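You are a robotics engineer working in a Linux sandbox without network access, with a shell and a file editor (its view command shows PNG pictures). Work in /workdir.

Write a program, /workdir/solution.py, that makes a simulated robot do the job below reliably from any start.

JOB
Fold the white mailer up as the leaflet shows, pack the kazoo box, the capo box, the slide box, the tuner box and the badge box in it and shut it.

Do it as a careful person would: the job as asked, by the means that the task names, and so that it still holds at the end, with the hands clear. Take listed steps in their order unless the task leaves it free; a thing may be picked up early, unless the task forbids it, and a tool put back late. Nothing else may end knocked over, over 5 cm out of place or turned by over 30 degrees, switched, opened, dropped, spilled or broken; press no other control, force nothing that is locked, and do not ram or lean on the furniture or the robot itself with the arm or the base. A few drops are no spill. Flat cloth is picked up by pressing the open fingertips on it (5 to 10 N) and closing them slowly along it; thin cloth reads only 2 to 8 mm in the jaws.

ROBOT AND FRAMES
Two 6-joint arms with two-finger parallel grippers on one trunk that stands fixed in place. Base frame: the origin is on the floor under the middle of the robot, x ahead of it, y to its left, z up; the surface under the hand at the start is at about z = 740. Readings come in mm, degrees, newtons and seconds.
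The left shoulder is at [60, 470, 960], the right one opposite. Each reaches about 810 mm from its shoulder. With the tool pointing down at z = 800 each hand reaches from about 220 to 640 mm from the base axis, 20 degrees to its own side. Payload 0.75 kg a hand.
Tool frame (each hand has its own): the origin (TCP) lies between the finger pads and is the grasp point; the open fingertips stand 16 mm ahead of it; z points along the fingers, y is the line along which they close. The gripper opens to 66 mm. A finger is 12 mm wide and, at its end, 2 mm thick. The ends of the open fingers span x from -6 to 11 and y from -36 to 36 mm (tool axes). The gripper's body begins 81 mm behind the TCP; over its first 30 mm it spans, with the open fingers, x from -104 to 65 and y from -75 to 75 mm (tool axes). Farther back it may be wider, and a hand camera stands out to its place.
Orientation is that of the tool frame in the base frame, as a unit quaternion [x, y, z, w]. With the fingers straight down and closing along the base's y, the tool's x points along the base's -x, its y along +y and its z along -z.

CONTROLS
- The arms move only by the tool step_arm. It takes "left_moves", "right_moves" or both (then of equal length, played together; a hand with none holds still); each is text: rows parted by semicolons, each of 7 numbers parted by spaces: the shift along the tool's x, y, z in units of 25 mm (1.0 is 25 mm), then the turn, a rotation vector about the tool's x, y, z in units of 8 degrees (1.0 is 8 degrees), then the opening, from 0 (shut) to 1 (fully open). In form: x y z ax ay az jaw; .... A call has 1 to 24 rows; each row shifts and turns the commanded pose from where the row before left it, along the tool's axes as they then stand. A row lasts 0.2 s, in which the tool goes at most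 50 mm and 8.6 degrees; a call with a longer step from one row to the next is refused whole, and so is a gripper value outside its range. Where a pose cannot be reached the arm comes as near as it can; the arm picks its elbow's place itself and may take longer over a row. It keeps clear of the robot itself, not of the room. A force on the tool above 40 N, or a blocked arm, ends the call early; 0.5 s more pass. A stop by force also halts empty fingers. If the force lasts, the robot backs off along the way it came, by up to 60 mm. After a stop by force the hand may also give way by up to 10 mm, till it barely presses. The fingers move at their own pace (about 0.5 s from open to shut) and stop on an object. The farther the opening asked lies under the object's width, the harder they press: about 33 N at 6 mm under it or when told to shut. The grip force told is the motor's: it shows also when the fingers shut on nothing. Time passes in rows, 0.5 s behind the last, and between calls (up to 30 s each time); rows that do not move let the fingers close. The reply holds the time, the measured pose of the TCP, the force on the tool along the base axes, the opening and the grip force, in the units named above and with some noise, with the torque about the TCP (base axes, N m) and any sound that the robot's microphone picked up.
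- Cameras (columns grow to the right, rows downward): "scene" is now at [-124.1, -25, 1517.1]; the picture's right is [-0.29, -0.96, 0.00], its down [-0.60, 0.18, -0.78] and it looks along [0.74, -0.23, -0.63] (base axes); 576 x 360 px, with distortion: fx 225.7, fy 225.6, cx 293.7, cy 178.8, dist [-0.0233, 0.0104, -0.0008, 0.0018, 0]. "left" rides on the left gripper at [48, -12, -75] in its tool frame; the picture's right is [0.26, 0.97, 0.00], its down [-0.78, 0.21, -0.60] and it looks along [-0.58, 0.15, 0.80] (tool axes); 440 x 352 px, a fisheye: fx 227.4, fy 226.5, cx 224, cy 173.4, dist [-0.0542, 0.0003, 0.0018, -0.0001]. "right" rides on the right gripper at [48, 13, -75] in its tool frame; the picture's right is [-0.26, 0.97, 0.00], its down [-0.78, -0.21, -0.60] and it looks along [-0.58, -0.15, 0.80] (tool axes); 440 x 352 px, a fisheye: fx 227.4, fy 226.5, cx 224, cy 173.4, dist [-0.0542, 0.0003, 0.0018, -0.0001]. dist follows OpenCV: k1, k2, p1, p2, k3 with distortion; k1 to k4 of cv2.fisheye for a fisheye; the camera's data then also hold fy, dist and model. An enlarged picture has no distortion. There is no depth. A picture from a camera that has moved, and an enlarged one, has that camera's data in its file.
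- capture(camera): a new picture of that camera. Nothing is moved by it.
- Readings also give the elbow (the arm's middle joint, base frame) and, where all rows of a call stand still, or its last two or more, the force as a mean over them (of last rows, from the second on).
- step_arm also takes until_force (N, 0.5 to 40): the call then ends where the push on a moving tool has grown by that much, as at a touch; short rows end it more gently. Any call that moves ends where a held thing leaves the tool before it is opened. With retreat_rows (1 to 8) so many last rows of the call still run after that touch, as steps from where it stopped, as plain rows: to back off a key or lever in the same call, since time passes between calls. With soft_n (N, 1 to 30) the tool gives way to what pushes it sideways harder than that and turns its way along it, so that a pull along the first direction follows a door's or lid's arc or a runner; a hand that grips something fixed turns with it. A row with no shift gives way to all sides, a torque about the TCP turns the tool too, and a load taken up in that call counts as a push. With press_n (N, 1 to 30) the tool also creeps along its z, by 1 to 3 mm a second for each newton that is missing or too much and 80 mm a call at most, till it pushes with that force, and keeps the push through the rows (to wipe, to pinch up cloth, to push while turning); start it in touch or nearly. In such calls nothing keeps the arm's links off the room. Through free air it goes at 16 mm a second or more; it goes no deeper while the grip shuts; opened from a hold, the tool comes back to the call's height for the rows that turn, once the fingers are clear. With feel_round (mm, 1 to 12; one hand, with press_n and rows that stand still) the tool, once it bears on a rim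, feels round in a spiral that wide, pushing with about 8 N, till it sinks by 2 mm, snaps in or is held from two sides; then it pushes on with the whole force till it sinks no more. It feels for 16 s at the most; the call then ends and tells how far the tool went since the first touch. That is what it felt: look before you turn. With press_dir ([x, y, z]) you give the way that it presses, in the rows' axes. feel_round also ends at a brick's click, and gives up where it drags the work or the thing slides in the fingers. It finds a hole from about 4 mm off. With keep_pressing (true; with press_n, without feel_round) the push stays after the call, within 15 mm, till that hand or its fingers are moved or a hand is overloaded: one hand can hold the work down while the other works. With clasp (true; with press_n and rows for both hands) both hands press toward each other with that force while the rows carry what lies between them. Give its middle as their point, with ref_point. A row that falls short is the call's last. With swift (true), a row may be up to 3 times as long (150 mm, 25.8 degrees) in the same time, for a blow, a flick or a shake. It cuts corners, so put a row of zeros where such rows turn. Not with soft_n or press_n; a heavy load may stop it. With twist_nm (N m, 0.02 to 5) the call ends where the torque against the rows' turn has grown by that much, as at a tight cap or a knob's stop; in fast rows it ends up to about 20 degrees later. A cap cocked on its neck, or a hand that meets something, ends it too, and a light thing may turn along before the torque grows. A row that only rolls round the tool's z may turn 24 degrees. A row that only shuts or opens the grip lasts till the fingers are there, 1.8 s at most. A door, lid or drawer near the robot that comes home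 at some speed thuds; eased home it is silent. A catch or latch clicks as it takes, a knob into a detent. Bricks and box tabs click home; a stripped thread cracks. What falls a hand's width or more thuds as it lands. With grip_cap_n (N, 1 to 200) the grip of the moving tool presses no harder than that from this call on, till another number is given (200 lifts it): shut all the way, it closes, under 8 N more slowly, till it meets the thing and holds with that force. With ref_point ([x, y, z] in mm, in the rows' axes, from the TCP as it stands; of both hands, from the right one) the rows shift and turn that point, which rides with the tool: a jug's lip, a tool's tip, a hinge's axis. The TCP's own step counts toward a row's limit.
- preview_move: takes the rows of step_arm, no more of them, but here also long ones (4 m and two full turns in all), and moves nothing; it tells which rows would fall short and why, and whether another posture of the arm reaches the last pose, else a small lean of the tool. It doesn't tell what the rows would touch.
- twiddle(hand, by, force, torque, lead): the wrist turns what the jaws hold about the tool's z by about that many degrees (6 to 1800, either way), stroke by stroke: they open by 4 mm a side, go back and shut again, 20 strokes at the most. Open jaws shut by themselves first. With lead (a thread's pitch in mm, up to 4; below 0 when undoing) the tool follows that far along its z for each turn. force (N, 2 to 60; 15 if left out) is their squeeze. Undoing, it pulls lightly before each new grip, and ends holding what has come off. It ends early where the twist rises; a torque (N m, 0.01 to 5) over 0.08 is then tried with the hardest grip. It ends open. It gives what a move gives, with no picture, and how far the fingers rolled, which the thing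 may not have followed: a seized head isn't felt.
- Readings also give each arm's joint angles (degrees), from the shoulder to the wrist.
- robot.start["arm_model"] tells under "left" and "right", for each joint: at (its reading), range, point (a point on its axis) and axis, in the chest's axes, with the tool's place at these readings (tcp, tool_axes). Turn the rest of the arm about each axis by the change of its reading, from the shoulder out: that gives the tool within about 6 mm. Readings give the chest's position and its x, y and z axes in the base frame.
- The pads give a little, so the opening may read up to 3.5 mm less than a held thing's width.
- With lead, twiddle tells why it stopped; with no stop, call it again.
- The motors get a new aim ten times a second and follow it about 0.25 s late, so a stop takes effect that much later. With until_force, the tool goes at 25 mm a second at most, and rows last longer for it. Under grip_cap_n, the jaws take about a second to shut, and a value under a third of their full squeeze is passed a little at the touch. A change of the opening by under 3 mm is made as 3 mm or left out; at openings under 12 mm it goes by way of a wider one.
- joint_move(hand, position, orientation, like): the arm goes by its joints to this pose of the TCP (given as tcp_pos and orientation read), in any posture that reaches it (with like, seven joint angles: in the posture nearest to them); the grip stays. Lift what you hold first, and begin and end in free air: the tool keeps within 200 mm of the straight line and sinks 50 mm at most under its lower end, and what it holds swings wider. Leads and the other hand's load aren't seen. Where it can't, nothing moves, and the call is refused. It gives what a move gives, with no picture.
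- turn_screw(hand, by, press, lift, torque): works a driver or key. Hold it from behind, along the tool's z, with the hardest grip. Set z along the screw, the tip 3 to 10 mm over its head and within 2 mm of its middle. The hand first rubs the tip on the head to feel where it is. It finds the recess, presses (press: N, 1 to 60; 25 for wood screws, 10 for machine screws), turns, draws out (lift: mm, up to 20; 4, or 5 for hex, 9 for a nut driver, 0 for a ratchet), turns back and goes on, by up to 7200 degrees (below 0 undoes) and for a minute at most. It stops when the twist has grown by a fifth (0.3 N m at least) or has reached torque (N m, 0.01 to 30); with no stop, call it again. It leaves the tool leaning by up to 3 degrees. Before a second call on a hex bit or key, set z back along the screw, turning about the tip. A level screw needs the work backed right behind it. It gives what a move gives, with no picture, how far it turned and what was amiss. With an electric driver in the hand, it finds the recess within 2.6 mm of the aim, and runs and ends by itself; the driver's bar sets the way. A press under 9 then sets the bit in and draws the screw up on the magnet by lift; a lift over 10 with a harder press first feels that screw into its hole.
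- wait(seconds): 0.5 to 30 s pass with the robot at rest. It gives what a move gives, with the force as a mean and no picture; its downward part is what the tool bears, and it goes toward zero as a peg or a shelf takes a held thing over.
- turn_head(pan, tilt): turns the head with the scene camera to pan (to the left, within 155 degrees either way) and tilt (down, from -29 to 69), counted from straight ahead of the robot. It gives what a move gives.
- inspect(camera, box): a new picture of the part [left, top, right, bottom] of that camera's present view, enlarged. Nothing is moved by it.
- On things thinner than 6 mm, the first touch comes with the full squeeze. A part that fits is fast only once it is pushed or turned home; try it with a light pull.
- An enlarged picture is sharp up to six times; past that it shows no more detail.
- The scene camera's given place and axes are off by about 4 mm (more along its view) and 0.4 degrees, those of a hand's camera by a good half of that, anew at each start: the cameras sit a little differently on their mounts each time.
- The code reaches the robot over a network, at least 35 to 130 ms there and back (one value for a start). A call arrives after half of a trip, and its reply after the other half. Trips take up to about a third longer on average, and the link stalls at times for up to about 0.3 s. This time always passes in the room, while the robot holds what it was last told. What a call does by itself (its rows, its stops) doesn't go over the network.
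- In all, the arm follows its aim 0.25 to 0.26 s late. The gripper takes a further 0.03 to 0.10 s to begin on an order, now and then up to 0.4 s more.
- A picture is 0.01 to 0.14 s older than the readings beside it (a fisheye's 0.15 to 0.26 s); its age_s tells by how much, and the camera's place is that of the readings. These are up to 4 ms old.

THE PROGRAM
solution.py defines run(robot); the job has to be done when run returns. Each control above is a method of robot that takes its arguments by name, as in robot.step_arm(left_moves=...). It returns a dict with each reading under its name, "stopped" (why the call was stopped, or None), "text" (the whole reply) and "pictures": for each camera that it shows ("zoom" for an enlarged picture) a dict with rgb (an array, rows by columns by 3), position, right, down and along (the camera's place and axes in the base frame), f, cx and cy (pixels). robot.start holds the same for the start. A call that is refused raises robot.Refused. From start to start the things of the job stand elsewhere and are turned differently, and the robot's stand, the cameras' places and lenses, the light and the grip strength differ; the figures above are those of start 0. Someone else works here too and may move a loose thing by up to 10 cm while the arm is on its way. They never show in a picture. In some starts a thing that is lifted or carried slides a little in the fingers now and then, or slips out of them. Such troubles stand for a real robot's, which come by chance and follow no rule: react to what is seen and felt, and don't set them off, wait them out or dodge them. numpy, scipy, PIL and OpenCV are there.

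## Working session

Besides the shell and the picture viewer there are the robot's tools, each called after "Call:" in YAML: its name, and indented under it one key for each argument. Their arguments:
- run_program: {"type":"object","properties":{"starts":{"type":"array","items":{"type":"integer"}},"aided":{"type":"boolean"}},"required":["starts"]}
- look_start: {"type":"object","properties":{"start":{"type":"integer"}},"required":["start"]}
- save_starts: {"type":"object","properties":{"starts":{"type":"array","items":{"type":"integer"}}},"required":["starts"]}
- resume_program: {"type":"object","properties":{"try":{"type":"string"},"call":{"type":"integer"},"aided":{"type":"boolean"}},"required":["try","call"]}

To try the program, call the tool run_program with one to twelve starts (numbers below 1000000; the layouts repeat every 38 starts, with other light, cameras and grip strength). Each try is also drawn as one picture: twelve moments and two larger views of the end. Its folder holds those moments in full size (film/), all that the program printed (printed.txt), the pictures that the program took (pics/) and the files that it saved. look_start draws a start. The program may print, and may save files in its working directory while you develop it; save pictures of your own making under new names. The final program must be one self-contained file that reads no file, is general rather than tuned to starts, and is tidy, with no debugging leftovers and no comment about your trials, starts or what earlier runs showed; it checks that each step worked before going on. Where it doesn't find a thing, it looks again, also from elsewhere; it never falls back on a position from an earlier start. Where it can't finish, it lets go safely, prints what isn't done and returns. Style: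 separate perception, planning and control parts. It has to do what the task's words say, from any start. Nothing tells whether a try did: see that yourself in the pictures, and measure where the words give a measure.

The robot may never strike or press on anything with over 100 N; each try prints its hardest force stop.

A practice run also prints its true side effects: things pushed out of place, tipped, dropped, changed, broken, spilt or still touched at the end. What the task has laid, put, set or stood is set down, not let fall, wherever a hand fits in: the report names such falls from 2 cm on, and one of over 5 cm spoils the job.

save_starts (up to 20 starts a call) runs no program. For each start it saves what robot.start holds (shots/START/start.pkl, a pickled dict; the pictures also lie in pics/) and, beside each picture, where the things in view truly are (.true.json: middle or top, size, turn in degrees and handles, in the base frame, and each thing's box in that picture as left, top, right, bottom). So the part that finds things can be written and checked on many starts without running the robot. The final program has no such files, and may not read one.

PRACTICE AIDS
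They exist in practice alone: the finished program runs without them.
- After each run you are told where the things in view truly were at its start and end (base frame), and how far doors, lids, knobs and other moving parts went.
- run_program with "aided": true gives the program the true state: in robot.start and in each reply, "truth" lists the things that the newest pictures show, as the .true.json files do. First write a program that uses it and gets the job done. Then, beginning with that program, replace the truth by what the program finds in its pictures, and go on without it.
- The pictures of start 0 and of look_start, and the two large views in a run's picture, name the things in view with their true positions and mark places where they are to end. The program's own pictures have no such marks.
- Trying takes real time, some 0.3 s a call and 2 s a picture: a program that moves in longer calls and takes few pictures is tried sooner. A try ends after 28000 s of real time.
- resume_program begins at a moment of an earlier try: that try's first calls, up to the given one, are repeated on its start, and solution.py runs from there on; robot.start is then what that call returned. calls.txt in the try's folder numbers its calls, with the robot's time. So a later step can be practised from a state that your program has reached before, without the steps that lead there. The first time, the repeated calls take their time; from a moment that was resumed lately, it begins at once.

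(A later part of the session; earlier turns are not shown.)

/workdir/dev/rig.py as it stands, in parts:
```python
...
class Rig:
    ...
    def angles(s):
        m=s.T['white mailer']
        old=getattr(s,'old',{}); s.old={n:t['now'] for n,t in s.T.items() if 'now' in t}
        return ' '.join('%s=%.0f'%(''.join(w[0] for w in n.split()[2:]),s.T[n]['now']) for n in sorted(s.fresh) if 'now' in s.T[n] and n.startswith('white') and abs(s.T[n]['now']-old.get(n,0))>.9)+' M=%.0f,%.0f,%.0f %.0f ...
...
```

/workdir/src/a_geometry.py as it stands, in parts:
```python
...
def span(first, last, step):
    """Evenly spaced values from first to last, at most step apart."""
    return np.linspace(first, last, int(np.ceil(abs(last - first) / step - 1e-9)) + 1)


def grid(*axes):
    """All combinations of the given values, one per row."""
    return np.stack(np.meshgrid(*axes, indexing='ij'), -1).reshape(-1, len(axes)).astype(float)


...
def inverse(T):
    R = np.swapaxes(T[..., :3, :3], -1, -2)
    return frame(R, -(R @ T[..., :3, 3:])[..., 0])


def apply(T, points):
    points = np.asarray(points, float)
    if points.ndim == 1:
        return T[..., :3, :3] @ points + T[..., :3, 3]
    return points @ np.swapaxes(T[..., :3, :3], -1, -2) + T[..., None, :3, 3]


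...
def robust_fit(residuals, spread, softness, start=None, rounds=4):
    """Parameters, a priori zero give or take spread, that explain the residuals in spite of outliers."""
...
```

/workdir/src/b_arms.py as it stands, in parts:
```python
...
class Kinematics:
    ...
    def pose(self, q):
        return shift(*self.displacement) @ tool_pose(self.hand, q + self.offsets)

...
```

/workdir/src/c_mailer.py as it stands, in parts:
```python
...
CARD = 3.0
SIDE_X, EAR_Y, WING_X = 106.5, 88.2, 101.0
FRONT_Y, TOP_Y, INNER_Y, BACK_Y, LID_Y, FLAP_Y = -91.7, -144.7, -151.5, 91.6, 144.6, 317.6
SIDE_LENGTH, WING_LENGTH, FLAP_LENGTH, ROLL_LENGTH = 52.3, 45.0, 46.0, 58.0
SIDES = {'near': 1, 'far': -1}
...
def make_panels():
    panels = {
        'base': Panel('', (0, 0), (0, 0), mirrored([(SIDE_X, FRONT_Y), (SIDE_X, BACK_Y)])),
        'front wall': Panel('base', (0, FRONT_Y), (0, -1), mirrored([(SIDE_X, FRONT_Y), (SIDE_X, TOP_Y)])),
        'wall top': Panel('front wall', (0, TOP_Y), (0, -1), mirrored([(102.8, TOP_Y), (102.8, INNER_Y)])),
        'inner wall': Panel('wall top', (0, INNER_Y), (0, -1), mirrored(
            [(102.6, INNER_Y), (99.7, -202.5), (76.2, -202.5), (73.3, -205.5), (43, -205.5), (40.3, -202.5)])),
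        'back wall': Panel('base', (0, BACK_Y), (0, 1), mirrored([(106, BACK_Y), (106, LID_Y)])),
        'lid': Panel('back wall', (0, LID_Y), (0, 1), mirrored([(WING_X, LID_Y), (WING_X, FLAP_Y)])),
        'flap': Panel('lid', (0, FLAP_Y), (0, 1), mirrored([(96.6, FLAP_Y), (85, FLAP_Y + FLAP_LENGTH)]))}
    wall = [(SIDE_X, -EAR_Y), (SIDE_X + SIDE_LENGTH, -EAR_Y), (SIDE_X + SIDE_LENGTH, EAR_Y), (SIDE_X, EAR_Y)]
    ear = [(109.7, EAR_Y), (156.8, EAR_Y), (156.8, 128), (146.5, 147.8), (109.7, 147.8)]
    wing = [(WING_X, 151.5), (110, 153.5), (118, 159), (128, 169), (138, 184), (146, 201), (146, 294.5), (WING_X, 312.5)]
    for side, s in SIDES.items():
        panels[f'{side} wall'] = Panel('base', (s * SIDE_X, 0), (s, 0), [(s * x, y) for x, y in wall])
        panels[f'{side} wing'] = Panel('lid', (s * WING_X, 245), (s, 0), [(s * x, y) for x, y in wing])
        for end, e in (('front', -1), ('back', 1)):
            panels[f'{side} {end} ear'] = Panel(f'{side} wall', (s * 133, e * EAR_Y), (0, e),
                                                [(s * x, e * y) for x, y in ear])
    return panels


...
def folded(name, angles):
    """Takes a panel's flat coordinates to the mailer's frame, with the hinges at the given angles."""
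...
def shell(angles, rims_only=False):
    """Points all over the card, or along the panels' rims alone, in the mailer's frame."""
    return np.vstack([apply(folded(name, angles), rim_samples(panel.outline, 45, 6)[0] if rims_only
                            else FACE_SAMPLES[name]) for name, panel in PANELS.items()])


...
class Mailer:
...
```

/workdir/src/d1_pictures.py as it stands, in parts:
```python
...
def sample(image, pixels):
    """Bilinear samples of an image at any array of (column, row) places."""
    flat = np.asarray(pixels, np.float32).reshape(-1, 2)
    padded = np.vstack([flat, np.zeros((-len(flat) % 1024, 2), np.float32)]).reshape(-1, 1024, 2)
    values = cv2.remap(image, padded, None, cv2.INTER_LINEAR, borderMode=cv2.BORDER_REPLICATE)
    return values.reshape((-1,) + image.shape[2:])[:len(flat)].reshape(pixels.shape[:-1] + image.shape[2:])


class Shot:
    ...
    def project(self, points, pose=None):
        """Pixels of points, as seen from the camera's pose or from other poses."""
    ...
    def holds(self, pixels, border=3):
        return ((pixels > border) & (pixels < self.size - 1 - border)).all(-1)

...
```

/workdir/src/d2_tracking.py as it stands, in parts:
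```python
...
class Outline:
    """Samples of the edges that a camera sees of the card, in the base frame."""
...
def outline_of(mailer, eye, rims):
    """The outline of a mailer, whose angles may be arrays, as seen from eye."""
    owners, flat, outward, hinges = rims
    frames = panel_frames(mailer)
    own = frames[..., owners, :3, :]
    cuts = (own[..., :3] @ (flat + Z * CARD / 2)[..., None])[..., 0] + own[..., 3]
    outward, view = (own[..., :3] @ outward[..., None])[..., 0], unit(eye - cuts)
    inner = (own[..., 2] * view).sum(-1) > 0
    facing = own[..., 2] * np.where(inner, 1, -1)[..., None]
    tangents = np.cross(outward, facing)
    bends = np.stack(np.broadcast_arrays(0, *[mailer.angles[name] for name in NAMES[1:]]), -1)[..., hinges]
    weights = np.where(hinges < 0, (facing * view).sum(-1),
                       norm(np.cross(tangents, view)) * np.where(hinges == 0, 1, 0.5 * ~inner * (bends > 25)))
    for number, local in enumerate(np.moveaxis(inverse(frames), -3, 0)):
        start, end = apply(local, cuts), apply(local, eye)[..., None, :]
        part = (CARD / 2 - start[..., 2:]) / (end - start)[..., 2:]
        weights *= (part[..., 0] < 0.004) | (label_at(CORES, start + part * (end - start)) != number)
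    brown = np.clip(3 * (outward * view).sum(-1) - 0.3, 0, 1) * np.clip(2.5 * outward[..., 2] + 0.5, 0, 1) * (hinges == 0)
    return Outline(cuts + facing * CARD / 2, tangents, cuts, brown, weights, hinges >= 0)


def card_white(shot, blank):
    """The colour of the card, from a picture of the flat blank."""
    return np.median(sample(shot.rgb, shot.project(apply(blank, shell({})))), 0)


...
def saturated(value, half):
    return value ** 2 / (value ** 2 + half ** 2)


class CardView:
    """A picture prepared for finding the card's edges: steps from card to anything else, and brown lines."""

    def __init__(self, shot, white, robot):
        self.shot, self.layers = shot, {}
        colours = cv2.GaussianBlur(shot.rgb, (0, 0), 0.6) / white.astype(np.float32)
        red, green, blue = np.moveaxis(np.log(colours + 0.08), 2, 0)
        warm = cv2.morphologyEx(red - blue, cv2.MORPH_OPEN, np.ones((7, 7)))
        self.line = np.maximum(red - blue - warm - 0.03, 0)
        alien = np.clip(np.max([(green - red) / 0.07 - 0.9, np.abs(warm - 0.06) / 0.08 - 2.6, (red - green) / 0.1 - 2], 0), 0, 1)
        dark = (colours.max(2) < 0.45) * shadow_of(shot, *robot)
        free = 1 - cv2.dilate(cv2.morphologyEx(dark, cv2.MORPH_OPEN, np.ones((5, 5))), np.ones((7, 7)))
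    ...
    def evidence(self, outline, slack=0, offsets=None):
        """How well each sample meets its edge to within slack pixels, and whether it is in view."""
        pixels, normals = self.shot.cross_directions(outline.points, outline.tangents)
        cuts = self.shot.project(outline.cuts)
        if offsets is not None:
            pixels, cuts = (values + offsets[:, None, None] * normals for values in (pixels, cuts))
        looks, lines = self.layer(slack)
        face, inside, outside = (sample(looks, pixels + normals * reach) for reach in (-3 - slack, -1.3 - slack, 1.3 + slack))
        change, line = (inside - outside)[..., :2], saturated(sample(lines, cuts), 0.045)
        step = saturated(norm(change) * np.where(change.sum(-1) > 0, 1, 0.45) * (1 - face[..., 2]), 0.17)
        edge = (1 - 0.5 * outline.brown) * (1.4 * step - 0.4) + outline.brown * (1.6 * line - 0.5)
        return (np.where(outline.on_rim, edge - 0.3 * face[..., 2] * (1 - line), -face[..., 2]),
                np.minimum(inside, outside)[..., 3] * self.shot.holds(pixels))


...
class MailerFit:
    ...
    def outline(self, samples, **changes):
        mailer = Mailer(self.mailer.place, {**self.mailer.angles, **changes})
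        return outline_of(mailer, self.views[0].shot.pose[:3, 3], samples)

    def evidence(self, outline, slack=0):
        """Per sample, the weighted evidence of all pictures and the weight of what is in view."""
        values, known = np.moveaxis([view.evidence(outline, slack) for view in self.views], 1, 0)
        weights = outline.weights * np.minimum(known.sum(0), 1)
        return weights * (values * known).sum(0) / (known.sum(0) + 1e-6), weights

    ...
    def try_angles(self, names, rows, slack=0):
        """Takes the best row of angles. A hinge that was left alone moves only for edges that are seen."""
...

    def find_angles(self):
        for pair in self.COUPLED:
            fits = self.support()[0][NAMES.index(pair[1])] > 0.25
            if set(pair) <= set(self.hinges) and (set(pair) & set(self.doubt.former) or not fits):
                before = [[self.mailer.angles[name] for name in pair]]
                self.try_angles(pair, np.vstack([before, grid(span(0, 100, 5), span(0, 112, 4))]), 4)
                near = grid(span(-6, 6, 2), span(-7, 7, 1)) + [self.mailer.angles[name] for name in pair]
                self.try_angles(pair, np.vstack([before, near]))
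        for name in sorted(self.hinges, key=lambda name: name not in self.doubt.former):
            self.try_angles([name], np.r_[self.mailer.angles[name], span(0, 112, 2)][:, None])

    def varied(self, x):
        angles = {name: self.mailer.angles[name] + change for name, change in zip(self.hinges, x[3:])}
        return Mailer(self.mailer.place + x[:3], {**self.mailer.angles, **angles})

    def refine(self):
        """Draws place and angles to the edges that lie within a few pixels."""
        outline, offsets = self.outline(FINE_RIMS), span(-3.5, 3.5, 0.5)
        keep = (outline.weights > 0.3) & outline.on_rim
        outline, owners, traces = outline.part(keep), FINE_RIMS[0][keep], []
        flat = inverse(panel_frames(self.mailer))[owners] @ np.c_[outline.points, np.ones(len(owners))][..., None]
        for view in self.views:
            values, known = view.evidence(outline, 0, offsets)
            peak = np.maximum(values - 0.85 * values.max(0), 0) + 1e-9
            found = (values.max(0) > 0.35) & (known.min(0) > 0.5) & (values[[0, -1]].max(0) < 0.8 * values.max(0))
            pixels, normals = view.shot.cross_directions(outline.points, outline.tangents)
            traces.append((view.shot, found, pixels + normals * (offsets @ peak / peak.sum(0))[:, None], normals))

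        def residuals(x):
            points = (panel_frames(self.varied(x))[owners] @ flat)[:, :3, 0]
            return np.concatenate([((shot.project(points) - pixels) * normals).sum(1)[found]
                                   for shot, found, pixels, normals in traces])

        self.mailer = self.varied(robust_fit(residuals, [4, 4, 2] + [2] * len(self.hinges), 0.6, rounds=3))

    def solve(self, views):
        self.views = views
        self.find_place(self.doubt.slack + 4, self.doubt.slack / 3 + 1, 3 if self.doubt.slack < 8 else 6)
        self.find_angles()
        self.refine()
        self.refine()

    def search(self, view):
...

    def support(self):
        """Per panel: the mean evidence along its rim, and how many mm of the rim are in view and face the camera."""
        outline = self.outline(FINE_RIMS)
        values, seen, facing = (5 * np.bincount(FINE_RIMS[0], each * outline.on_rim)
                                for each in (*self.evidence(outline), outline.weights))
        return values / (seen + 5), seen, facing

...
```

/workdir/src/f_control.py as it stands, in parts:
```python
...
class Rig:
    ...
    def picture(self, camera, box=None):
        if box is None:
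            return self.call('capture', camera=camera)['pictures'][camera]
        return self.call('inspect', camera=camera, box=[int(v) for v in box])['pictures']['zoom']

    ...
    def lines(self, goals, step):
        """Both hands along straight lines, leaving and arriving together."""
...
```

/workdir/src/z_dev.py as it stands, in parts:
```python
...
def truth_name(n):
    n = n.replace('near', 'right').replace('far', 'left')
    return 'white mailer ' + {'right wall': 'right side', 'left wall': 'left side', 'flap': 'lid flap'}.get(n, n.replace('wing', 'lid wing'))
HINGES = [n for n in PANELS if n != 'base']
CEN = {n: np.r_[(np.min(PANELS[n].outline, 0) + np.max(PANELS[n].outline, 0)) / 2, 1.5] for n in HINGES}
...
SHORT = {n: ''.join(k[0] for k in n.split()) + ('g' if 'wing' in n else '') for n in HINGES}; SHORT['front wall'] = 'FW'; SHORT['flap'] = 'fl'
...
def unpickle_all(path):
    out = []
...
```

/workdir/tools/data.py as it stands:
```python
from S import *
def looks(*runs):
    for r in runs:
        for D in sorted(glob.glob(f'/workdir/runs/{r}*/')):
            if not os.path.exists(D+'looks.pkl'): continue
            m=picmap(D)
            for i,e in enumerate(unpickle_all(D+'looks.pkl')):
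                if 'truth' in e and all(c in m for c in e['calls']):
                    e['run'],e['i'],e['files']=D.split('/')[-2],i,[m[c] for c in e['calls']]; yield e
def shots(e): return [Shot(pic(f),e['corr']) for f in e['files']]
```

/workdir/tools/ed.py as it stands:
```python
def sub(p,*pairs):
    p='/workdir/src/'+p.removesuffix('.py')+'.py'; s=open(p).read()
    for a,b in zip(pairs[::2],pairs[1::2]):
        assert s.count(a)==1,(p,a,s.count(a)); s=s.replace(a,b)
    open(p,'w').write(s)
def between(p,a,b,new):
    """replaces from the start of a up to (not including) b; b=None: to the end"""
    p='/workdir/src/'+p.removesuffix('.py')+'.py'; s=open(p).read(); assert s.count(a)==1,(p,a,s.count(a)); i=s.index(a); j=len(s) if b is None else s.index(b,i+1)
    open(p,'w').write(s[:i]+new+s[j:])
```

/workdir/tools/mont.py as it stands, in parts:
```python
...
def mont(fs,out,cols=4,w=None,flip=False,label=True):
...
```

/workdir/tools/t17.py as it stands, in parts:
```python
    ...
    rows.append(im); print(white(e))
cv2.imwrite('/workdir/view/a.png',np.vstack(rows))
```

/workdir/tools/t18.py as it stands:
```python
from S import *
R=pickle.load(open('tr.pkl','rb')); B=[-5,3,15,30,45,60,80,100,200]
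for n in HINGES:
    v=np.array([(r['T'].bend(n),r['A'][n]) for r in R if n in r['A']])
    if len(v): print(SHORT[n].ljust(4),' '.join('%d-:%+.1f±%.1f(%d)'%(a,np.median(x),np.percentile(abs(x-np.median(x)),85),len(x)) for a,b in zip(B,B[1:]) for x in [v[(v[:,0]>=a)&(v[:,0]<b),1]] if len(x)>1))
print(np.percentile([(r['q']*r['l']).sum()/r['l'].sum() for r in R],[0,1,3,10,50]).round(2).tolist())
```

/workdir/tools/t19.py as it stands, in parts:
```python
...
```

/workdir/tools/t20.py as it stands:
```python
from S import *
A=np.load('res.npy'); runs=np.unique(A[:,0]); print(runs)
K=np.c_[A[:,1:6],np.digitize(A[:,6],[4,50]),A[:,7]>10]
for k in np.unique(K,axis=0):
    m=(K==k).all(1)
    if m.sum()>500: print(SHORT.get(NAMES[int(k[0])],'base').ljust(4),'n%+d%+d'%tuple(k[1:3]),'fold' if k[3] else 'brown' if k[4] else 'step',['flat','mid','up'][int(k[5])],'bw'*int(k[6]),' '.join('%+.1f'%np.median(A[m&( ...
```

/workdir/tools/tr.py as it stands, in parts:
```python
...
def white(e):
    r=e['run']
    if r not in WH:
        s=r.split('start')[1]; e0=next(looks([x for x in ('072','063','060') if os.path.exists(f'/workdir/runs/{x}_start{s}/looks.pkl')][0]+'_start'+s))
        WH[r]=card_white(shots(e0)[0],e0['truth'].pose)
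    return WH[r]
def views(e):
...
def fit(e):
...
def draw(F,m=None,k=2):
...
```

```bash
cd /workdir/tools; cat > t21.py <<'E'
from S import *
out={}
for D in glob.glob('/workdir/runs/072*/')+glob.glob('/workdir/runs/069*/'):
    for n,st,arms,cl,dev in unpickle_all(D+'ck.pkl'):
        T,W=dev['truth'],dev['when']; m=st['mailer']; P=inverse(dev['offset'])@m.pose; last=max(W.values())
        for h in HINGES:
            if W.get(truth_name(h),-99)>last-2:
                c=apply(inverse(P@folded(h,m.angles)),T[truth_name(h)]['centre']); out.setdefault((h,int(np.digitize(m.angles[h],[4,60])),m.angles['back wall']>10),[]).append(c-CEN[h])
for k in sorted(out):
    if len(out[k])>5 and k[1]!=1 or k[0]=='back wall': print(k,len(out[k]),np.mean(out[k],0).round(1))
print(T[truth_name('far wing')])
E
python3 t21.py
```

```text
('back wall', 0, False) 144 [0.  0.2 0.3]
('back wall', 1, False) 3 [ 0.2  0.6 -0.1]
('back wall', 1, True) 46 [-0.1  0.3 -0. ]
('back wall', 2, True) 2 [-1.3  0.  -0. ]
('far back ear', 0, False) 35 [ 0.1 -0.6 -0.1]
('far back ear', 2, False) 92 [-0.1 -0.4 -0. ]
('far back ear', 2, True) 15 [ 0.1 -0.6 -0.2]
('far front ear', 0, False) 31 [0.5 0.3 0.1]
('far front ear', 2, False) 29 [0.  0.3 0.1]
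('far front ear', 2, True) 10 [-0.1  0.6  0.2]
('far wall', 2, False) 100 [-0.5  0.1  0. ]
('far wall', 2, True) 8 [-0.4  0.5  0.2]
('far wing', 0, False) 50 [0.4 2.7 0.4]
('far wing', 2, False) 35 [ 1.4  2.9 -1. ]
('far wing', 2, True) 43 [ 1.8  2.8 -1.2]
('flap', 0, False) 54 [ 0.1 -0.7  0.4]
('flap', 2, True) 36 [-0.1 -6.4 -0.6]
('front wall', 0, False) 70 [-0.  -0.1  0.4]
('front wall', 2, False) 13 [0.2 0.  0.1]
('front wall', 2, True) 14 [-0.   0.   0.2]
('inner wall', 0, False) 53 [0.  1.1 0.2]
('inner wall', 2, False) 13 [ 0.1  1.3 -0.1]
('inner wall', 2, True) 14 [-0.1  1.  -0.2]
('lid', 0, False) 87 [ 0.   0.2 -0.4]
('lid', 0, True) 22 [-0.2  0.2 -0.1]
('near back ear', 0, False) 38 [-0.  -0.6 -0.1]
('near back ear', 2, False) 69 [ 0.1 -0.5 -0. ]
('near back ear', 2, True) 70 [-0.4 -0.3 -0.2]
('near front ear', 0, False) 24 [-0.4  0.1  0.1]
('near front ear', 2, False) 42 [-0.1  0.5  0. ]
('near front ear', 2, True) 14 [-0.3  0.4  0.1]
('near wall', 0, False) 13 [ 0.7 -0.1  0.2]
('near wall', 2, False) 85 [ 0.5  0.  -0. ]
('near wall', 2, True) 32 [0.4 0.2 0.1]
('near wing', 0, False) 43 [-0.4  2.6  0.4]
('near wing', 2, False) 43 [-1.6  2.8 -0.9]
('near wing', 2, True) 65 [-4.3  2.2 -0.9]
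('wall top', 0, False) 51 [ 0.1 -0.1  0.3]
('wall top', 2, False) 13 [ 0.2 -0.1  0.1]
('wall top', 2, True) 14 [-0.1 -0.2  0. ]
{'name': 'white mailer left lid wing', 'centre': [504.0, -363.0, 838.0], 'handles': [[504.0, -356.0, 857.0]], 'moves': 'turns', 'axis': [-0.07, -0.52, 0.85], 'pivot': [502.0, -379.0, 825.0], 'now': 91.6, 'shut_open': [90.0, 0.0]}
```

```bash
cd /workdir/tools; export OMP_NUM_THREADS=1; grep -n "WING_X\|WING_LENGTH" ../src/*.py | grep -v c_mailer; python3 - <<'E'
from ed import *
sub('c_mailer','106.5, 88.2, 101.0','106.5, 88.2, 102.3','52.3, 45.0, 46.0','52.3, 43.7, 46.0')
sub('d2_tracking',"""    brown = np.clip(3 * (outward * view).sum(-1) - 0.3, 0, 1) * np.clip(2.5 * outward[..., 2] + 0.5, 0, 1) * (hinges == 0)
    return Outline(cuts + facing * CARD / 2, tangents,""","""    bared = np.clip(3 * (outward * view).sum(-1) - 0.3, 0, 1) * (hinges == 0)
    brown = bared * np.clip(2.5 * outward[..., 2] + 0.5, 0, 1)
    return Outline(cuts + facing * (CARD / 2 - 1.2 * bared)[..., None], tangents,""",
"""        cuts = self.shot.project(outline.cuts)
""","""        pixels, cuts = pixels + self.BLOOM * normals, self.shot.project(outline.cuts)
""","""and brown lines.\"\"\"
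""","""and brown lines.\"\"\"
    BLOOM = 0.7             # pixels by which white seems to reach beyond its edge
""")
E
python3 t19.py; python3 t20.py | awk '{printf "%s%s", $0, (NR%2?" | ":"\n")}'
```

```text
../src/e3_stations.py:24:    + [Crease(f'{side} wing', WING_LENGTH, 86, 172, 7.5) for side in SIDES]
[ 0.  6.  7. 11. 21. 24.] | base n-1+0 step flat  -1.6 -1.5    . -1.8 -1.6 -1.3
FW   n-1+0 step flat  -0.2 -1.2    . -0.3 +0.1 +0.0 | FW   n+0+1 fold up  -0.5    .    . -0.4 -0.3 -0.5
FW   n+0+1 fold up bw -0.5    .    . -0.5 -0.2 -0.6 | FW   n+1+0 step flat  -0.1 -0.2 -0.2 +1.6 +1.3 +1.3
wt   n+0-1 fold up  +0.3    .    . -0.3 +0.2 +0.3 | wt   n+0-1 fold up bw +0.2    .    . -0.4 +0.3 +0.3
wt   n+0+1 fold up  +0.6    .    . +0.9 +0.9 +0.9 | wt   n+0+1 fold up bw +0.6    .    . +0.6 +0.8 +0.7
iw   n-1+0 step flat  +0.3 +0.3 +0.2 +0.1 +0.4 +0.3 | iw   n+0-1 step flat  +0.1 -0.0 +0.2 +0.2 +0.1 +0.5
iw   n+0-1 brown flat  -0.1    .    . +0.8 +1.0 +1.3 | iw   n+1+0 step flat  +0.4 +0.2 +0.2 +1.5 +0.7    .
iw   n+1+0 brown flat  +1.0 +0.2 +0.2 +1.2 +1.4 +1.6 | bw   n-1+0 step flat  -0.2 -0.7 -0.6 -0.4 -0.2 +0.1
bw   n+0+1 step flat  +0.3 +0.3 +1.3 +0.6 +0.7 +0.4 | bw   n+1+0 step flat  +0.4 +1.0 -0.5 +0.8 +1.0 +0.6
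bw   n+1+0 step mid bw +0.7    .    . +1.9 +1.6 +0.9 | fl   n-1+0 step flat  +0.3 +0.1 +0.2 +0.3 +0.1 +0.9
fl   n+0+1 step flat  -0.4 -0.3 +0.1 +0.1 -0.2 +0.4 | fl   n+0+1 brown up bw -1.1    .    . -0.4 +0.2 -0.9
fl   n+1+0 step flat  +0.5 +0.9    . +1.0 +1.6 +0.5 | nw   n-1+0 fold up  -0.6    .    . -0.3 -0.8 -0.5
nw   n-1+0 fold up bw -0.5    .    . -0.3 -0.2 -0.3 | nw   n+1+0 step flat  -0.0 +0.2 -0.2 +0.2 +0.6 +0.1
nw   n+1+0 brown up  -0.0    .    . -0.3 -0.1 -0.0 | nw   n+1+0 brown up bw -0.0    .    . -0.2 +0.1 -0.1
nwg  n-1+0 fold up  -0.8    .    . -0.2 -0.3 -1.1 | nwg  n-1+0 fold up bw -0.8    .    . -0.1 -0.4 -0.6
nwg  n+0+1 step flat  +0.1 +0.1    . +0.8 +0.3 +0.6 | nwg  n+1-1 brown flat  +0.1 +0.1    . +0.3 +0.5 -0.2
nwg  n+1-1 brown up  +0.9    .    . +0.5 +0.7 +0.5 | nwg  n+1+0 step flat  +0.5 +1.3    . +1.9 +1.5 +0.5
nwg  n+1+0 brown flat  +0.0 +0.2    . +1.0 +0.7 -0.4 | nwg  n+1+0 brown up  +0.7    .    . +0.1 +0.5 +0.9
nwg  n+1+0 brown up bw +1.2    .    . +0.6 +1.1 +0.9 | nfe  n-1+0 step flat  -0.8 -0.8 -1.4 -1.4 -0.5 -0.5
nfe  n+1+0 brown flat  +0.1 +0.4 +0.1 +1.0 +0.1 +0.2 | nfe  n+1+0 brown up  -0.3    .    . +0.5 +0.2 -0.0
nbe  n-1+0 step flat  -0.4 -0.2 -0.6 -0.1 -0.3 -0.0 | nbe  n+0+1 step flat  +0.4 +0.8    . +0.6 +0.3 +0.6
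nbe  n+0+1 step up  -2.2    .    . -2.0 -0.9 -2.1 | nbe  n+1+0 step flat  +0.4 +1.1    . +0.7    . +0.3
nbe  n+1+0 brown flat  +0.3    .    . +0.3 +0.6 +0.2 | nbe  n+1+0 brown up  -0.1    .    . +0.2 +0.7 -0.0
nbe  n+1+0 brown up bw -0.1    .    . +0.4 +0.5 +0.1 | fw   n-1+0 step flat  +0.1 +0.0 -0.1 +0.2 +0.4 +0.4
fw   n-1+0 step mid  +0.1 +0.0    . +0.1 +0.3 +0.5 | fw   n-1+0 brown up  +0.0 +0.6    . +0.3 +0.7 +0.2
fw   n-1+0 brown up bw -0.5    .    . -0.4 -0.1 -0.0 | fwg  n-1-1 step flat  +0.5 +0.2 -0.1 +0.1 +0.3 +0.8
fwg  n-1-1 brown up  +0.2    .    . +0.4 -0.4 +0.1 | fwg  n-1+0 step flat  +0.5 +0.3 +0.2 +0.3 +0.3 +1.0
fwg  n-1+0 brown up  +0.0    .    . +0.6 +0.2 +0.6 | fwg  n+0+1 step flat  -0.2 -0.4 -0.2 +0.0 -0.5 +0.0
ffe  n-1+0 step flat  +0.0 +0.1    . +0.2 +0.4 +0.3 | ffe  n+0-1 step flat  +0.3 +0.2    . +0.5 +0.4 +0.8
ffe  n+1+0 step flat  -1.2 -1.9    . -1.4 -1.0 -1.1 | fbe  n-1+0 step flat  +0.4 +0.6 +0.1 +0.5 +0.7 +0.8
fbe  n-1+0 brown flat  +0.6 +0.6    . +0.7 +0.5 +1.0 | fbe  n-1+0 brown up  -0.1    .    . +0.2 +0.6 +0.0
fbe  n+0+1 step flat  +0.1 +0.6 +0.8 +0.8 +0.8 -0.0 | fbe  n+0+1 brown up  +0.3    .    . +0.5 +0.6 +0.2
fbe  n+1+0 step flat  -0.8 -0.9 -1.6 -0.3 -0.4 -0.8 | fbe  n+1+0 step up  -0.4    .    . -0.6 -0.6 -0.6
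```

```bash
cd /workdir/tools; export OMP_NUM_THREADS=1; python3 - <<'E'
from ed import *
sub('d2_tracking',"(CARD / 2 - 1.2 * bared)","(CARD / 2 - 2 * bared + brown)")
sub('c_mailer','(146, 201), (146, 294.5), (WING_X, 312.5)]','(146.4, 201), (146.4, 294.5), (WING_X, 312.5)]','52.3, 43.7, 46.0','52.3, 44.1, 46.0')
E
cat > t22.py <<'E'
from tr import *
if __name__=='__main__':
    cv2.setNumThreads(1); E=[e for e in looks('072','069','063','060','062','064','065') if any(n in e['doubt'].former for n in ('far wall','far wing'))]
    with mp.Pool(2) as P: R=P.map(one,E,2)
    for n in ('far wall','far wing'): print(n,' '.join('%s:%.0f>%.0f e%.0f m%+.0f |'%(e['run'][9:],e['doubt'].former[n],e['truth'].angles[n],e['expected'].angles[n],r['A'].get(n,99)) for e,r in zip(E,R) if n in e['doubt'].former))
E
python3 t22.py; grep -n "^class Straddle" -A88 ../src/e2_strokes.py
```

```text
far wall 0:0>11 e13 m-1 | 0:11>28 e26 m-1 | 0:28>40 e45 m-0 | 0:40>64 e59 m-11 | 0:64>80 e73 m+0 | 0:80>92 e89 m+1 | 11:0>8 e13 m+2 | 11:8>22 e23 m+1 | 11:22>35 e38 m+0 | 11:35>60 e54 m-9 | 11:60>76 e71 m-3 | 11:76>91 e89 m+0 | 21:0>14 e13 m+2 | 21:14>28 e29 m+2 | 21:28>40 e46 m-1 | 21:40>60 e60 m-10 | 21:77>90 e89 m-0 | 6:0>1 e13 m+1 | 6:1>7 e14 m+1 | 6:7>12 e21 m+1 | 6:12>29 e27 m+1 | 6:29>56 e46 m-7 | 6:56>78 e69 m-2 | 24:82>88 e89 m+1 | 0:0>0 e13 m+1 | 0:0>7 e13 m+1 | 0:7>16 e21 m+2 | 0:16>33 e32 m+1 | 0:33>59 e51 m-3 | 0:59>81 e71 m-80 | 21:0>14 e13 m-0 | 21:14>26 e29 m+2 | 21:26>38 e43 m+3 | 21:37>60 e56 m-1 | 21:60>82 e72 m-77 | 21:82>80 e89 m+4 | 21:80>82 e89 m+0 | 21:82>80 e89 m+6 | 21:80>77 e89 m-0 | 21:77>77 e89 m-20 | 21:78>77 e89 m-19 | 21:77>75 e89 m-0 | 21:75>75 e89 m-22 | 24:0>0 e13 m+2 | 24:0>12 e13 m+3 | 24:12>29 e27 m+2 | 24:29>40 e46 m-3 | 24:39>64 e58 m-6 | 24:64>83 e73 m-3 |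 24:82>87 e89 m+0 | 24:87>88 e89 m-82 |
far wing 0:1>14 e14 m-1 | 0:14>25 e29 m-1 | 0:25>36 e42 m+1 | 0:36>65 e55 m-0 | 0:65>88 e77 m+0 | 11:0>18 e13 m+1 | 11:18>40 e34 m-3 | 11:40>66 e59 m-3 | 11:66>88 e78 m-0 | 21:0>19 e13 m-1 | 21:19>41 e35 m-3 | 21:41>66 e60 m-0 | 21:66>89 e78 m+1 | 24:1>19 e14 m-2 | 24:19>31 e35 m-1 | 24:31>43 e49 m-1 | 24:43>69 e63 m-1 | 24:69>82 e79 m+0 | 24:82>93 e87 m+1 |
40:class Straddle(Stroke):
41-    """One finger pins the card inside a hinge while the other takes the panel by its edge and folds it.
42-
43-    A low panel is lifted by leaning the hand with the edge stuck to the outer finger; a steep one is pushed over.
44-    The path is a list of (lean, opening). In a section across the hinge, u runs inward from it.
45-    """
46-    variants = [(sign, roll) for roll in (0, 8, -8, 16, -16, 24, -24) for sign in (1, -1)]
47-    FLAT, STEEP, LANDING_LEAN = 7, 43, -6.5
48-
49-    def __init__(self, crease, angle):
50-        self.hinge, self.length, self.angle = hinge_frame(crease.panel), crease.length, angle
51-        self.flat, self.lifting = angle < self.FLAT, angle < self.STEEP
52-        if self.flat:
53-            self.variants = self.variants[:6]
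54-        self.pin = min(64 + self.edge(angle)[0], self.length + 9)
55-        if self.lifting:
56-            self.pin = min(self.pin - 2.5, crease.widest_pin)
57-            self.path = self.lifting_path(crease.first_lean if self.flat else crease.lean)
58-        else:
59-            self.path = self.pushing_path(crease.overbend)
60-
61-    def edge(self, angle, face=-1):
62-        """The section point of the panel's free edge, on its outer (-1) or inner (1) face."""
63-        return np.array([-self.length * cosd(angle) + face * CARD / 2 * sind(angle),
64-                         CARD / 2 + self.length * sind(angle) + face * CARD / 2 * cosd(angle)])
65-
66-    def lifting_path(self, last_lean):
67-        lean = np.arange(0, last_lean + 0.1, 1.5)
68-        height = max(self.length * sind(self.angle) - CARD, 0)
69-        u, z = self.pin + height * sind(lean), CARD / 2 + height * cosd(lean)
70-        along = z * sind(lean) - u * cosd(lean)
71-        opening = np.sqrt(np.maximum(along ** 2 - u ** 2 - z ** 2 + self.length ** 2, 0)) - along - 0.087 * height
72-        return list(zip(lean, np.minimum(opening, FULL_OPENING)))
73-
74-    def pushing_path(self, last_angle):
75-        path, pin, radius = [], np.array([self.pin, CARD]), min(0.62 * self.length, 0.75 * self.pin)
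76-
77-        def from_finger(point, lean):
78-            return (point - pin) @ [-cosd(lean), sind(lean)], (point - pin) @ [sind(lean), cosd(lean)]
79-
80-        def gap(angle, lean):
81-            across, up = from_finger(self.edge(angle, 1), lean)
82-            return across + 0.087 * up
83-
84-        for angle in np.arange(self.angle, last_angle + 0.1, 3.0):
85-            outward = -np.array([sind(angle), cosd(angle)])
86-            touch = np.array([-radius * cosd(angle), CARD / 2 + radius * sind(angle)]) + CARD / 2 * outward - pin
87-            lean = np.clip(min((angle - max(self.angle, 60)) * 0.8, atand(touch[1], -touch[0])), 0, 46)
88-            while angle > 120 and gap(angle, lean) < 2 and lean < 46:
89-                lean += 0.5
90-            if angle > 120 and gap(angle, lean) < 0:
91-                break
92-            across, up = from_finger(self.edge(angle), lean)
93-            opening = across - 0.087 * max(up, 0) if angle - lean < 95 else (
94-                (CARD / 2 - outward @ [self.pin, CARD / 2]) / (outward @ [-cosd(lean), sind(lean)]))
95-            path.append((lean, min(opening, FULL_OPENING)))
96-        return path
97-
98-    def pad(self, opening):
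99-        """The part of the inner finger that bears on the card."""
100-        sign, roll = self.variant
101-        return fingertip(sign, opening) - 6 * np.sign(roll) * X
102-
103-    def at(self, lean=0.0, opening=FULL_OPENING, z=1.0, back=0.0):
104-        sign, roll = self.variant
105-        R = pointing(np.zeros(3), leaning(lean, -X), sign * X)[:3, :3] @ spin(1, roll)
106-        return self.base @ self.hinge @ frame(R, np.array([self.pin - back, 0, z]) - R @ self.pad(opening))
107-
108-    def inward(self):
109-        return (self.base @ self.hinge)[:3, 0]
110-
111-    def on_outer_finger(self, lean):
112-        return self.at(lean, z=max(-2 - FULL_OPENING * sind(lean), 1))
113-
114-    def start_at(self, lean):
115-        """Makes the path begin at the lean at which both fingers were felt to bear."""
116-        self.path = [(a + lean + 1.5, opening) for a, opening in self.path]
117-
118-    def clear_path(self):
119-        """The path, as far as the arm can follow it and the gripper's body stays off the table."""
120-        poses = np.array([self.at(*step) for step in self.path])
121-        clear = (apply(poses, HAND_CORNERS)[..., 2].min(1) > TABLE + 5) & (joint_leeway(joint_path(self.arm, poses)) > -1)
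122-        clear[:4] = True
123-        return np.array(self.path)[np.logical_and.accumulate(clear)]
124-
125-    def way_back(self, path, pose, opening):
126-        """From where the hand has got to on the path, to the open hand nearly upright."""
127-        lean = atand(-self.inward() @ pose[:3, 2], -pose[2, 2])
128-        if self.lifting:
```

```bash
cd /workdir/tools; export OMP_NUM_THREADS=1; python3 - <<'E'
from ed import *
sub('d2_tracking',"""        pixels, cuts = pixels + self.BLOOM * normals, self.shot.project(outline.cuts)
""","""        cuts = self.shot.project(outline.cuts)
        beyond = 1.3 + slack + 2 * outline.brown * ((cuts - pixels) * normals).sum(-1)
        pixels = pixels + (self.BLOOM * (1 - outline.brown))[..., None] * normals
""","for reach in (-3 - slack, -1.3 - slack, 1.3 + slack))","\n                                 for reach in (-3 - slack, -1.3 - slack, beyond[..., None]))",
"saturated(sample(lines, cuts), 0.045)","saturated(sample(lines, cuts), 0.02 + 0.025 * outline.brown)",
"np.clip(3 * (outward * view).sum(-1) - 0.3, 0, 1)","np.clip(2.5 * (outward * view).sum(-1) - 0.1, 0, 1)")
E
sed -i "s/e\['run'\]\[9:\],e\['doubt'\]/e['run'][1:3]+'_'+e['run'][9:]+':%d'%e['i'],e['doubt']/; s/if n in e\['doubt'\].former))/if n in e['doubt'].former and abs(r['A'].get(n,0))>3.5))/" t22.py; python3 t22.py
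```

```text
far wall 72_0:16:40>64 e59 m-39 | 72_11:7:35>60 e54 m-12 | 72_21:5:40>60 e60 m-24 | 72_6:8:29>56 e46 m-12 | 63_0:13:33>59 e51 m-4 | 63_0:14:59>81 e71 m-79 | 63_21:18:60>82 e72 m-77 | 63_21:39:82>80 e89 m-9 | 63_21:44:82>80 e89 m-14 | 63_21:52:77>77 e89 m-20 | 63_21:56:78>77 e89 m-17 | 63_21:65:75>75 e89 m-23 | 63_24:9:29>40 e46 m-4 | 63_24:13:39>64 e58 m-6 | 63_24:51:87>88 e89 m-81 |
far wing 72_11:42:40>66 e59 m-4 | 72_21:47:19>41 e35 m-5 |
```

```bash
cd /workdir/tools; export OMP_NUM_THREADS=1; cat > t23.py <<'E'
from tr import *
rows=[]
for a in sys.argv[1:]:
    r,i=a.split(':'); e=list(looks(r))[int(i)]; F=fit(e); m=F.mailer; F.mailer=Mailer(m.place,e['truth'].angles); an=np.arange(0,95,6.)
    o=F.outline(COARSE_RIMS,**{'far wall':an}); v=F.evidence(o)[0]; print(a,e['truth'].angles['far wall'],m.angles['far wall'],(m.place-e['truth'].place))
    for g in ('far wall','far front ear','far back ear'): print('  ',SHORT[g].ljust(4),v[:,COARSE_RIMS[0]==NAMES.index(g)].sum(1).round().astype(int))
    print('   all ',(v.sum(1)-v.sum(1).max()).round().astype(int))
    V=F.views[0]; P=V.shot.project(apply(m.pose@folded('far wall',F.mailer.angles),np.array([(-159,-150,0),(-159,150,0),(-100,150,0),(-100,-150,0)]))); lo=np.maximum(P.min(0)-10,0).astype(int)
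    im=draw(F,k=3)[0][3*lo[1]:3*lo[1]+330,3*lo[0]:3*lo[0]+1300]; rows.append(im)
mont(rows,'/workdir/view/a.png',1)
E
python3 t23.py 072_start0:16 072_start21:5 063_start0:14
```

```text
072_start0:16 64.1 24.781562842549146 [ 1.  -0.2  0.2]
   fw   [ -6  -6  -6  -5  12   9   7   2   4   7   7   2 -10 -10 -10 -10]
   ffe  [-3 -3  0  3  6  6  5  4  4  5  3  1 -3 -2 -2 -3]
   fbe  [-4 -4 -5 -2  4  6  6  7  8  6  5  5  2  1 -1 -1]
   all  [-35 -35 -33 -26   0   0  -5  -9  -6  -4  -7 -14 -33 -33 -35 -36]
072_start21:5 59.9 35.54285780314058 [-0.2  0.5  0.1]
   fw   [ -6  -6  -6  -6   3  10  11  11  10   7   0 -10 -11 -11 -11 -11]
   ffe  [-2 -1  0  0  5  8  8  8  9  8  5  0 -1 -2 -3 -4]
   fbe  [-2 -1 -1 -4 -3  0  2  2  3  5  5  2  2  1  0 -2]
   all  [-32 -30 -29 -31 -16  -4  -1  -1   0  -2 -12 -30 -32 -34 -37 -40]
063_start0:14 81.3 2.3455922246661767 [-0.2  0.3  0.2]
   fw   [  5   0  -7  -7  -7  -7  -7  -7  -8  -7  -8 -10  -4   8  -8 -10]
   ffe  [-5 -1 -2 -3 -4 -4 -3 -3 -3 -3 -4 -3  0  7  1 -2]
   fbe  [-3 -1  0 -2 -4 -4 -3 -3 -3 -3 -3 -2  2  8  3  0]
   all  [-24 -24 -31 -34 -37 -36 -35 -35 -36 -36 -37 -36 -24   0 -25 -34]
```

View /workdir/view/a.png

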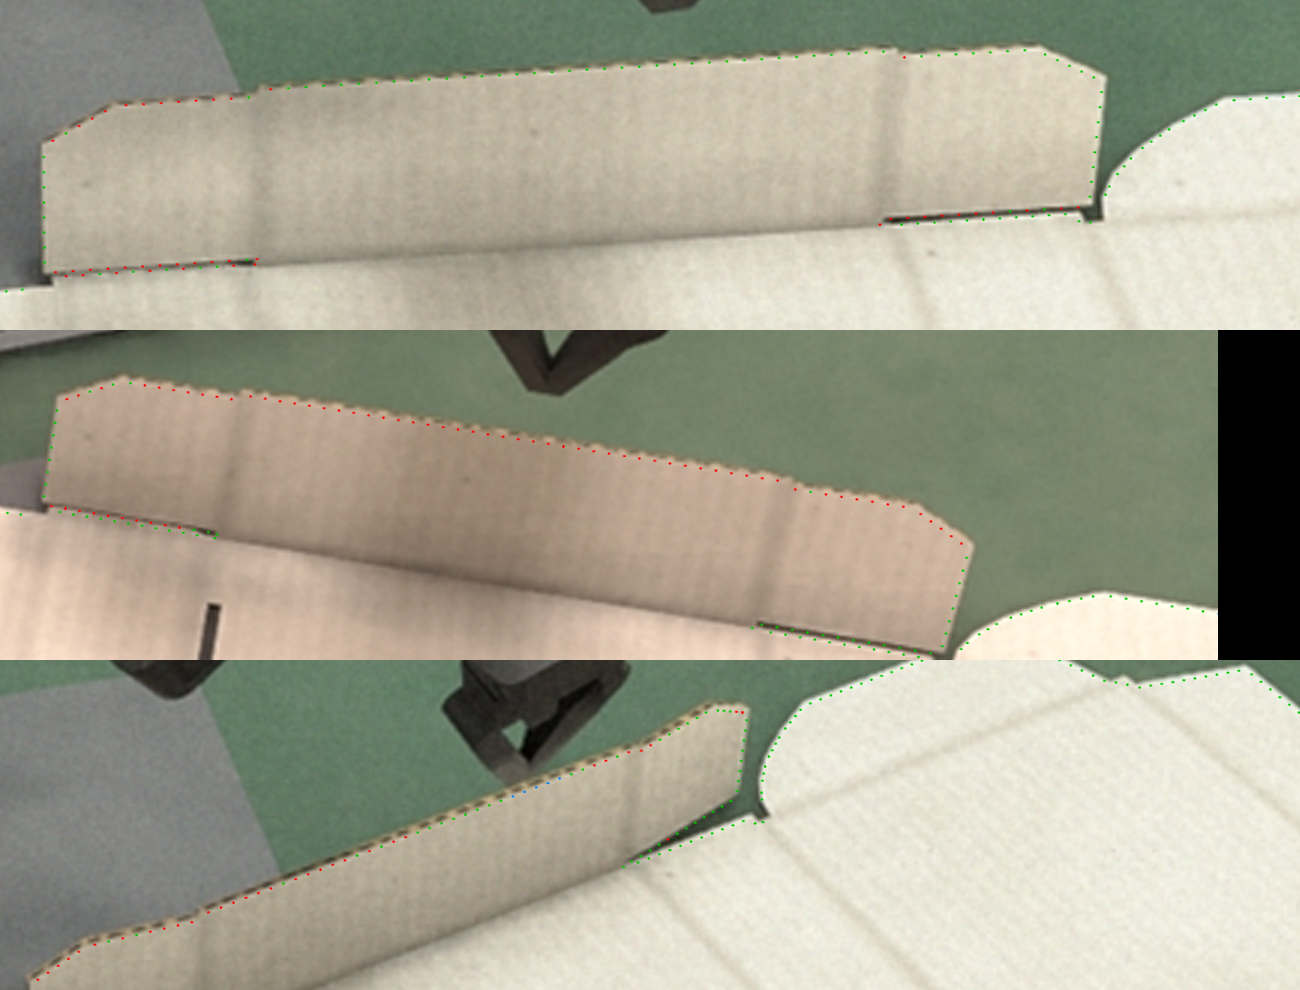

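```bash
cd /workdir/tools; export OMP_NUM_THREADS=1; grep -n "^class Arm" -A14 ../src/f_control.py; python3 - <<'E'
from ed import *
sub('d2_tracking',"beyond = 1.3 + slack + 2 * outline.brown * ((cuts - pixels) * normals).sum(-1)","beyond = 1.3 + slack + 2 * np.maximum(((cuts - pixels) * normals).sum(-1), 0)",
"saturated(sample(lines, cuts), 0.02 + 0.025 * outline.brown)","saturated(sample(lines, cuts), 0.04)",
"""    bared = np.clip(2.5 * (outward * view).sum(-1) - 0.1, 0, 1) * (hinges == 0)
    brown = bared * np.clip(2.5 * outward[..., 2] + 0.5, 0, 1)
    return Outline(cuts + facing * (CARD / 2 - 2 * bared + brown)[..., None], tangents, cuts, brown, weights, hinges >= 0)
""","""    bared, lit = (outward * view).sum(-1) * (hinges == 0), np.clip(2.5 * outward[..., 2] + 0.5, 0, 1)
    points = cuts + facing * (CARD / 2 - 2 * np.clip(4 * bared, 0, 1) * (1 - lit))[..., None]
    return Outline(points, tangents, cuts, lit * np.clip(2.5 * bared - 0.5, 0, 1), weights, hinges >= 0)
""",
'''def card_white(shot, blank):
    """The colour of the card, from a picture of the flat blank."""
    return np.median(sample(shot.rgb, shot.project(apply(blank, shell({})))), 0)
''','''def card_white(shot, mailer):
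    """The colour of the well lit card in a picture."""
    pixels = shot.project(apply(mailer.pose, shell(mailer.angles)))
    return np.percentile(sample(shot.rgb, pixels[shot.holds(pixels)]), 70, axis=0)
''')
between('d2_tracking','    def find_angles(self):','    def varied','''    def in_doubt(self, name):
        fit, seen, _ = (values[NAMES.index(name)] for values in self.support(2))
        return name in self.hinges and (name in self.doubt.former or fit < 0.2 and seen > 10)

    def find_angles(self):
        for pair in self.COUPLED:
            if set(pair) <= set(self.hinges) and any(map(self.in_doubt, pair)):
                before = [[self.mailer.angles[name] for name in pair]]
                self.try_angles(pair, np.vstack([before, grid(span(0, 100, 5), span(0, 112, 4))]), 4)
                near = grid(span(-6, 6, 2), span(-7, 7, 1)) + [self.mailer.angles[name] for name in pair]
                self.try_angles(pair, np.vstack([before, near]))
        for name in filter(self.in_doubt, self.hinges):
            self.try_angles([name], np.r_[self.mailer.angles[name], span(0, 114, 1.5)][:, None])

''')
sub('d2_tracking',"""        self.mailer = self.varied(robust_fit(residuals, [4, 4, 2] + [2] * len(self.hinges), 0.6, rounds=3))
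""","""        loose = [name in self.doubt.former or abs(self.mailer.angles[name] - self.expected.angles[name]) > 2
                 for name in self.hinges]
        self.mailer = self.varied(robust_fit(residuals, np.r_[4, 4, 2, np.where(loose, 2, 0.25)], 0.6, rounds=3))
""","def support(self):","def support(self, slack=0):","(*self.evidence(outline), outline.weights)","(*self.evidence(outline, slack), outline.weights)",
"""        self.find_angles()
        self.refine()
        self.refine()
""","""        for _ in range(2):
            self.find_angles()
            self.refine()
""")
E
sed -i "s/e0\['truth'\].pose)/e0['truth'])/" tr.py; python3 t22.py; time python3 tr.py 072,069,078,079,080,081 2; python3 t18.py
```

```text
5:class Arm:
6-    """What an arm is meant to do, and the command that makes its soft joints do it."""
7-
8-    def __init__(self, hand, reply):
9-        self.hand = hand
10-        self.kinematics = Kinematics(hand)
11-        self.opening = FULL_OPENING
12-        self.push, self.push_at = np.zeros(3), TIP
13-        self.rest_at(read_joints(reply, hand))
14-        self.sent = self.command(self.goal)
15-
16-    def rest_at(self, q):
17-        self.goal, self.heading, self.trim = q, np.zeros(6), np.zeros(6)
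18-
19-    def command(self, q):
far wall 72_0:16:40>64 e59 m-6 | 72_11:5:8>22 e23 m+4 | 72_11:6:22>35 e38 m+5 | 72_11:7:35>60 e54 m-5 | 72_21:3:14>28 e29 m+26 | 72_21:5:40>60 e60 m-5 | 72_6:7:12>29 e27 m+5 | 63_0:14:59>81 e71 m-80 | 63_21:11:26>38 e43 m+5 | 63_21:39:82>80 e89 m-6 | 63_21:44:82>80 e89 m+4 | 63_21:48:80>77 e89 m+6 | 63_21:52:77>77 e89 m+7 | 63_21:56:78>77 e89 m-17 | 63_21:65:75>75 e89 m-22 | 63_24:13:39>64 e58 m-4 | 63_24:51:87>88 e89 m-83 |
far wing 72_11:42:40>66 e59 m-4 |
229 t 1.2 place med [ 0.76 -0.23 -0.02] p90 [1.37 1.03 0.31] max [3.13 7.92 2.85]
FW 0.0/0.0/2 wt 0.0/0.2/3 bw 0.2/1.3/7 l 0.2/1.9/29 fl -0.5/3.2/47 nw 0.0/0.6/4 nwg 0.2/0.6/3 nfe 0.0/0.2/5 nbe -0.3/0.7/15 fw 0.0/1.5/16 fwg -0.1/0.7/4 ffe 0.0/0.2/23 fbe -0.4/0.6/1
072 0 16 [ 1.3 -0.6  0.2] Q 0.74 L 1886 fw64>58(0.7,178)*  
072 0 36 [0.6 0.1 0.1] Q 0.72 L 1227 ffe99>90(-0.0,1)*  U
072 11 6 [-0.5 -0.5 -0. ] Q 0.73 L 1590 fw35>40(0.7,183)*  
072 11 36 [-2.  -1.1  0.1] Q 0.47 L 1865 ffe90>113(-0.4,77)  U
072 11 76 [ 0.3 -0.4 -0.4] Q 0.62 L 1667 fl75>66(-0.1,95)  
072 21 6 [-0.6  1.2  0. ] Q 0.41 L 1313 fw76>60(-0.4,183)  W
072 21 14 [ 1.  -0.1 -0.4] Q 0.80 L 1640 wt0>6(0.0,0)  
072 21 30 [-1.4 -0.6  0.3] Q 0.53 L 1844 ffe90>111(-0.4,96)  
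069 24 1 [ 0.3  0.4 -0.1] Q 0.84 L 1148 ffe89>66(-0.2,25)*  U
069 24 29 [-3.1  3.5  2.8] Q 0.50 L 1193   W
069 24 37 [-0.1  0.2  0.1] Q 0.52 L 1564 l52>81(0.2,352)* fl42>89(0.2,86)* nbe88>104(-0.3,41)  
069 24 43 [-1.8  7.9  2.1] Q 0.32 L 1165 bw10>2(-0.4,51)  
bad 12 flags 0:24W 0:36U 11:36U 21:6W 21:10U 21:16W 21:74U 24:1U 24:29W
FW   -5-:-0.2±1.6(55) 45-:-0.8±0.8(2) 80-:+0.0±0.0(76)
wt   -5-:-0.1±2.3(39) 3-:-3.0±0.3(2) 15-:-1.9±1.6(2) 60-:-0.9±1.7(2) 100-:+0.0±0.0(78)
bw   -5-:-0.0±0.2(112) 3-:+0.1±1.3(34) 15-:+0.2±0.3(19) 30-:+0.2±1.3(8) 45-:+0.1±1.4(4) 80-:+0.1±0.4(8)
l    -5-:+0.1±0.2(68) 30-:+0.2±0.1(10) 45-:+0.0±1.8(35) 60-:-0.1±0.3(3)
fl   -5-:-0.0±0.1(37) 15-:-4.0±1.3(3) 30-:-0.6±2.7(9) 45-:-0.5±2.4(33) 60-:-0.1±0.6(35)
nw   -5-:-0.1±0.3(14) 3-:-0.7±2.6(6) 30-:-1.2±0.6(2) 60-:-0.3±0.4(31) 80-:+0.0±0.1(99)
nwg  -5-:-0.1±0.2(40) 3-:-1.6±1.5(4) 30-:-0.9±0.3(2) 45-:-0.4±0.5(2) 80-:+0.2±0.3(96)
nfe  -5-:-0.1±1.2(19) 60-:-0.1±0.4(20) 80-:+0.0±0.0(79)
nbe  -5-:+0.0±0.2(32) 45-:-0.2±0.3(13) 60-:-0.3±0.3(53) 80-:-0.4±0.5(93)
fw   -5-:+0.3±0.3(5) 3-:+1.5±1.2(4) 15-:-0.1±3.6(3) 30-:+3.7±1.3(2) 60-:-0.5±1.0(37) 80-:+0.0±0.1(79)
fwg  -5-:+0.0±0.2(36) 15-:-0.5±1.5(3) 30-:-0.3±2.2(2) 60-:-2.4±1.4(2) 80-:-0.0±0.3(54)
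ffe  -5-:-0.0±0.2(22) 60-:-0.1±0.3(12) 80-:+0.0±0.0(63)
fbe  -5-:+0.1±0.4(21) 60-:-0.5±0.4(63) 80-:-0.1±0.5(22)
[0.32, 0.48, 0.53, 0.63, 0.74]
real	2m16.185s
user	4m23.729s
sys	0m5.317s
```

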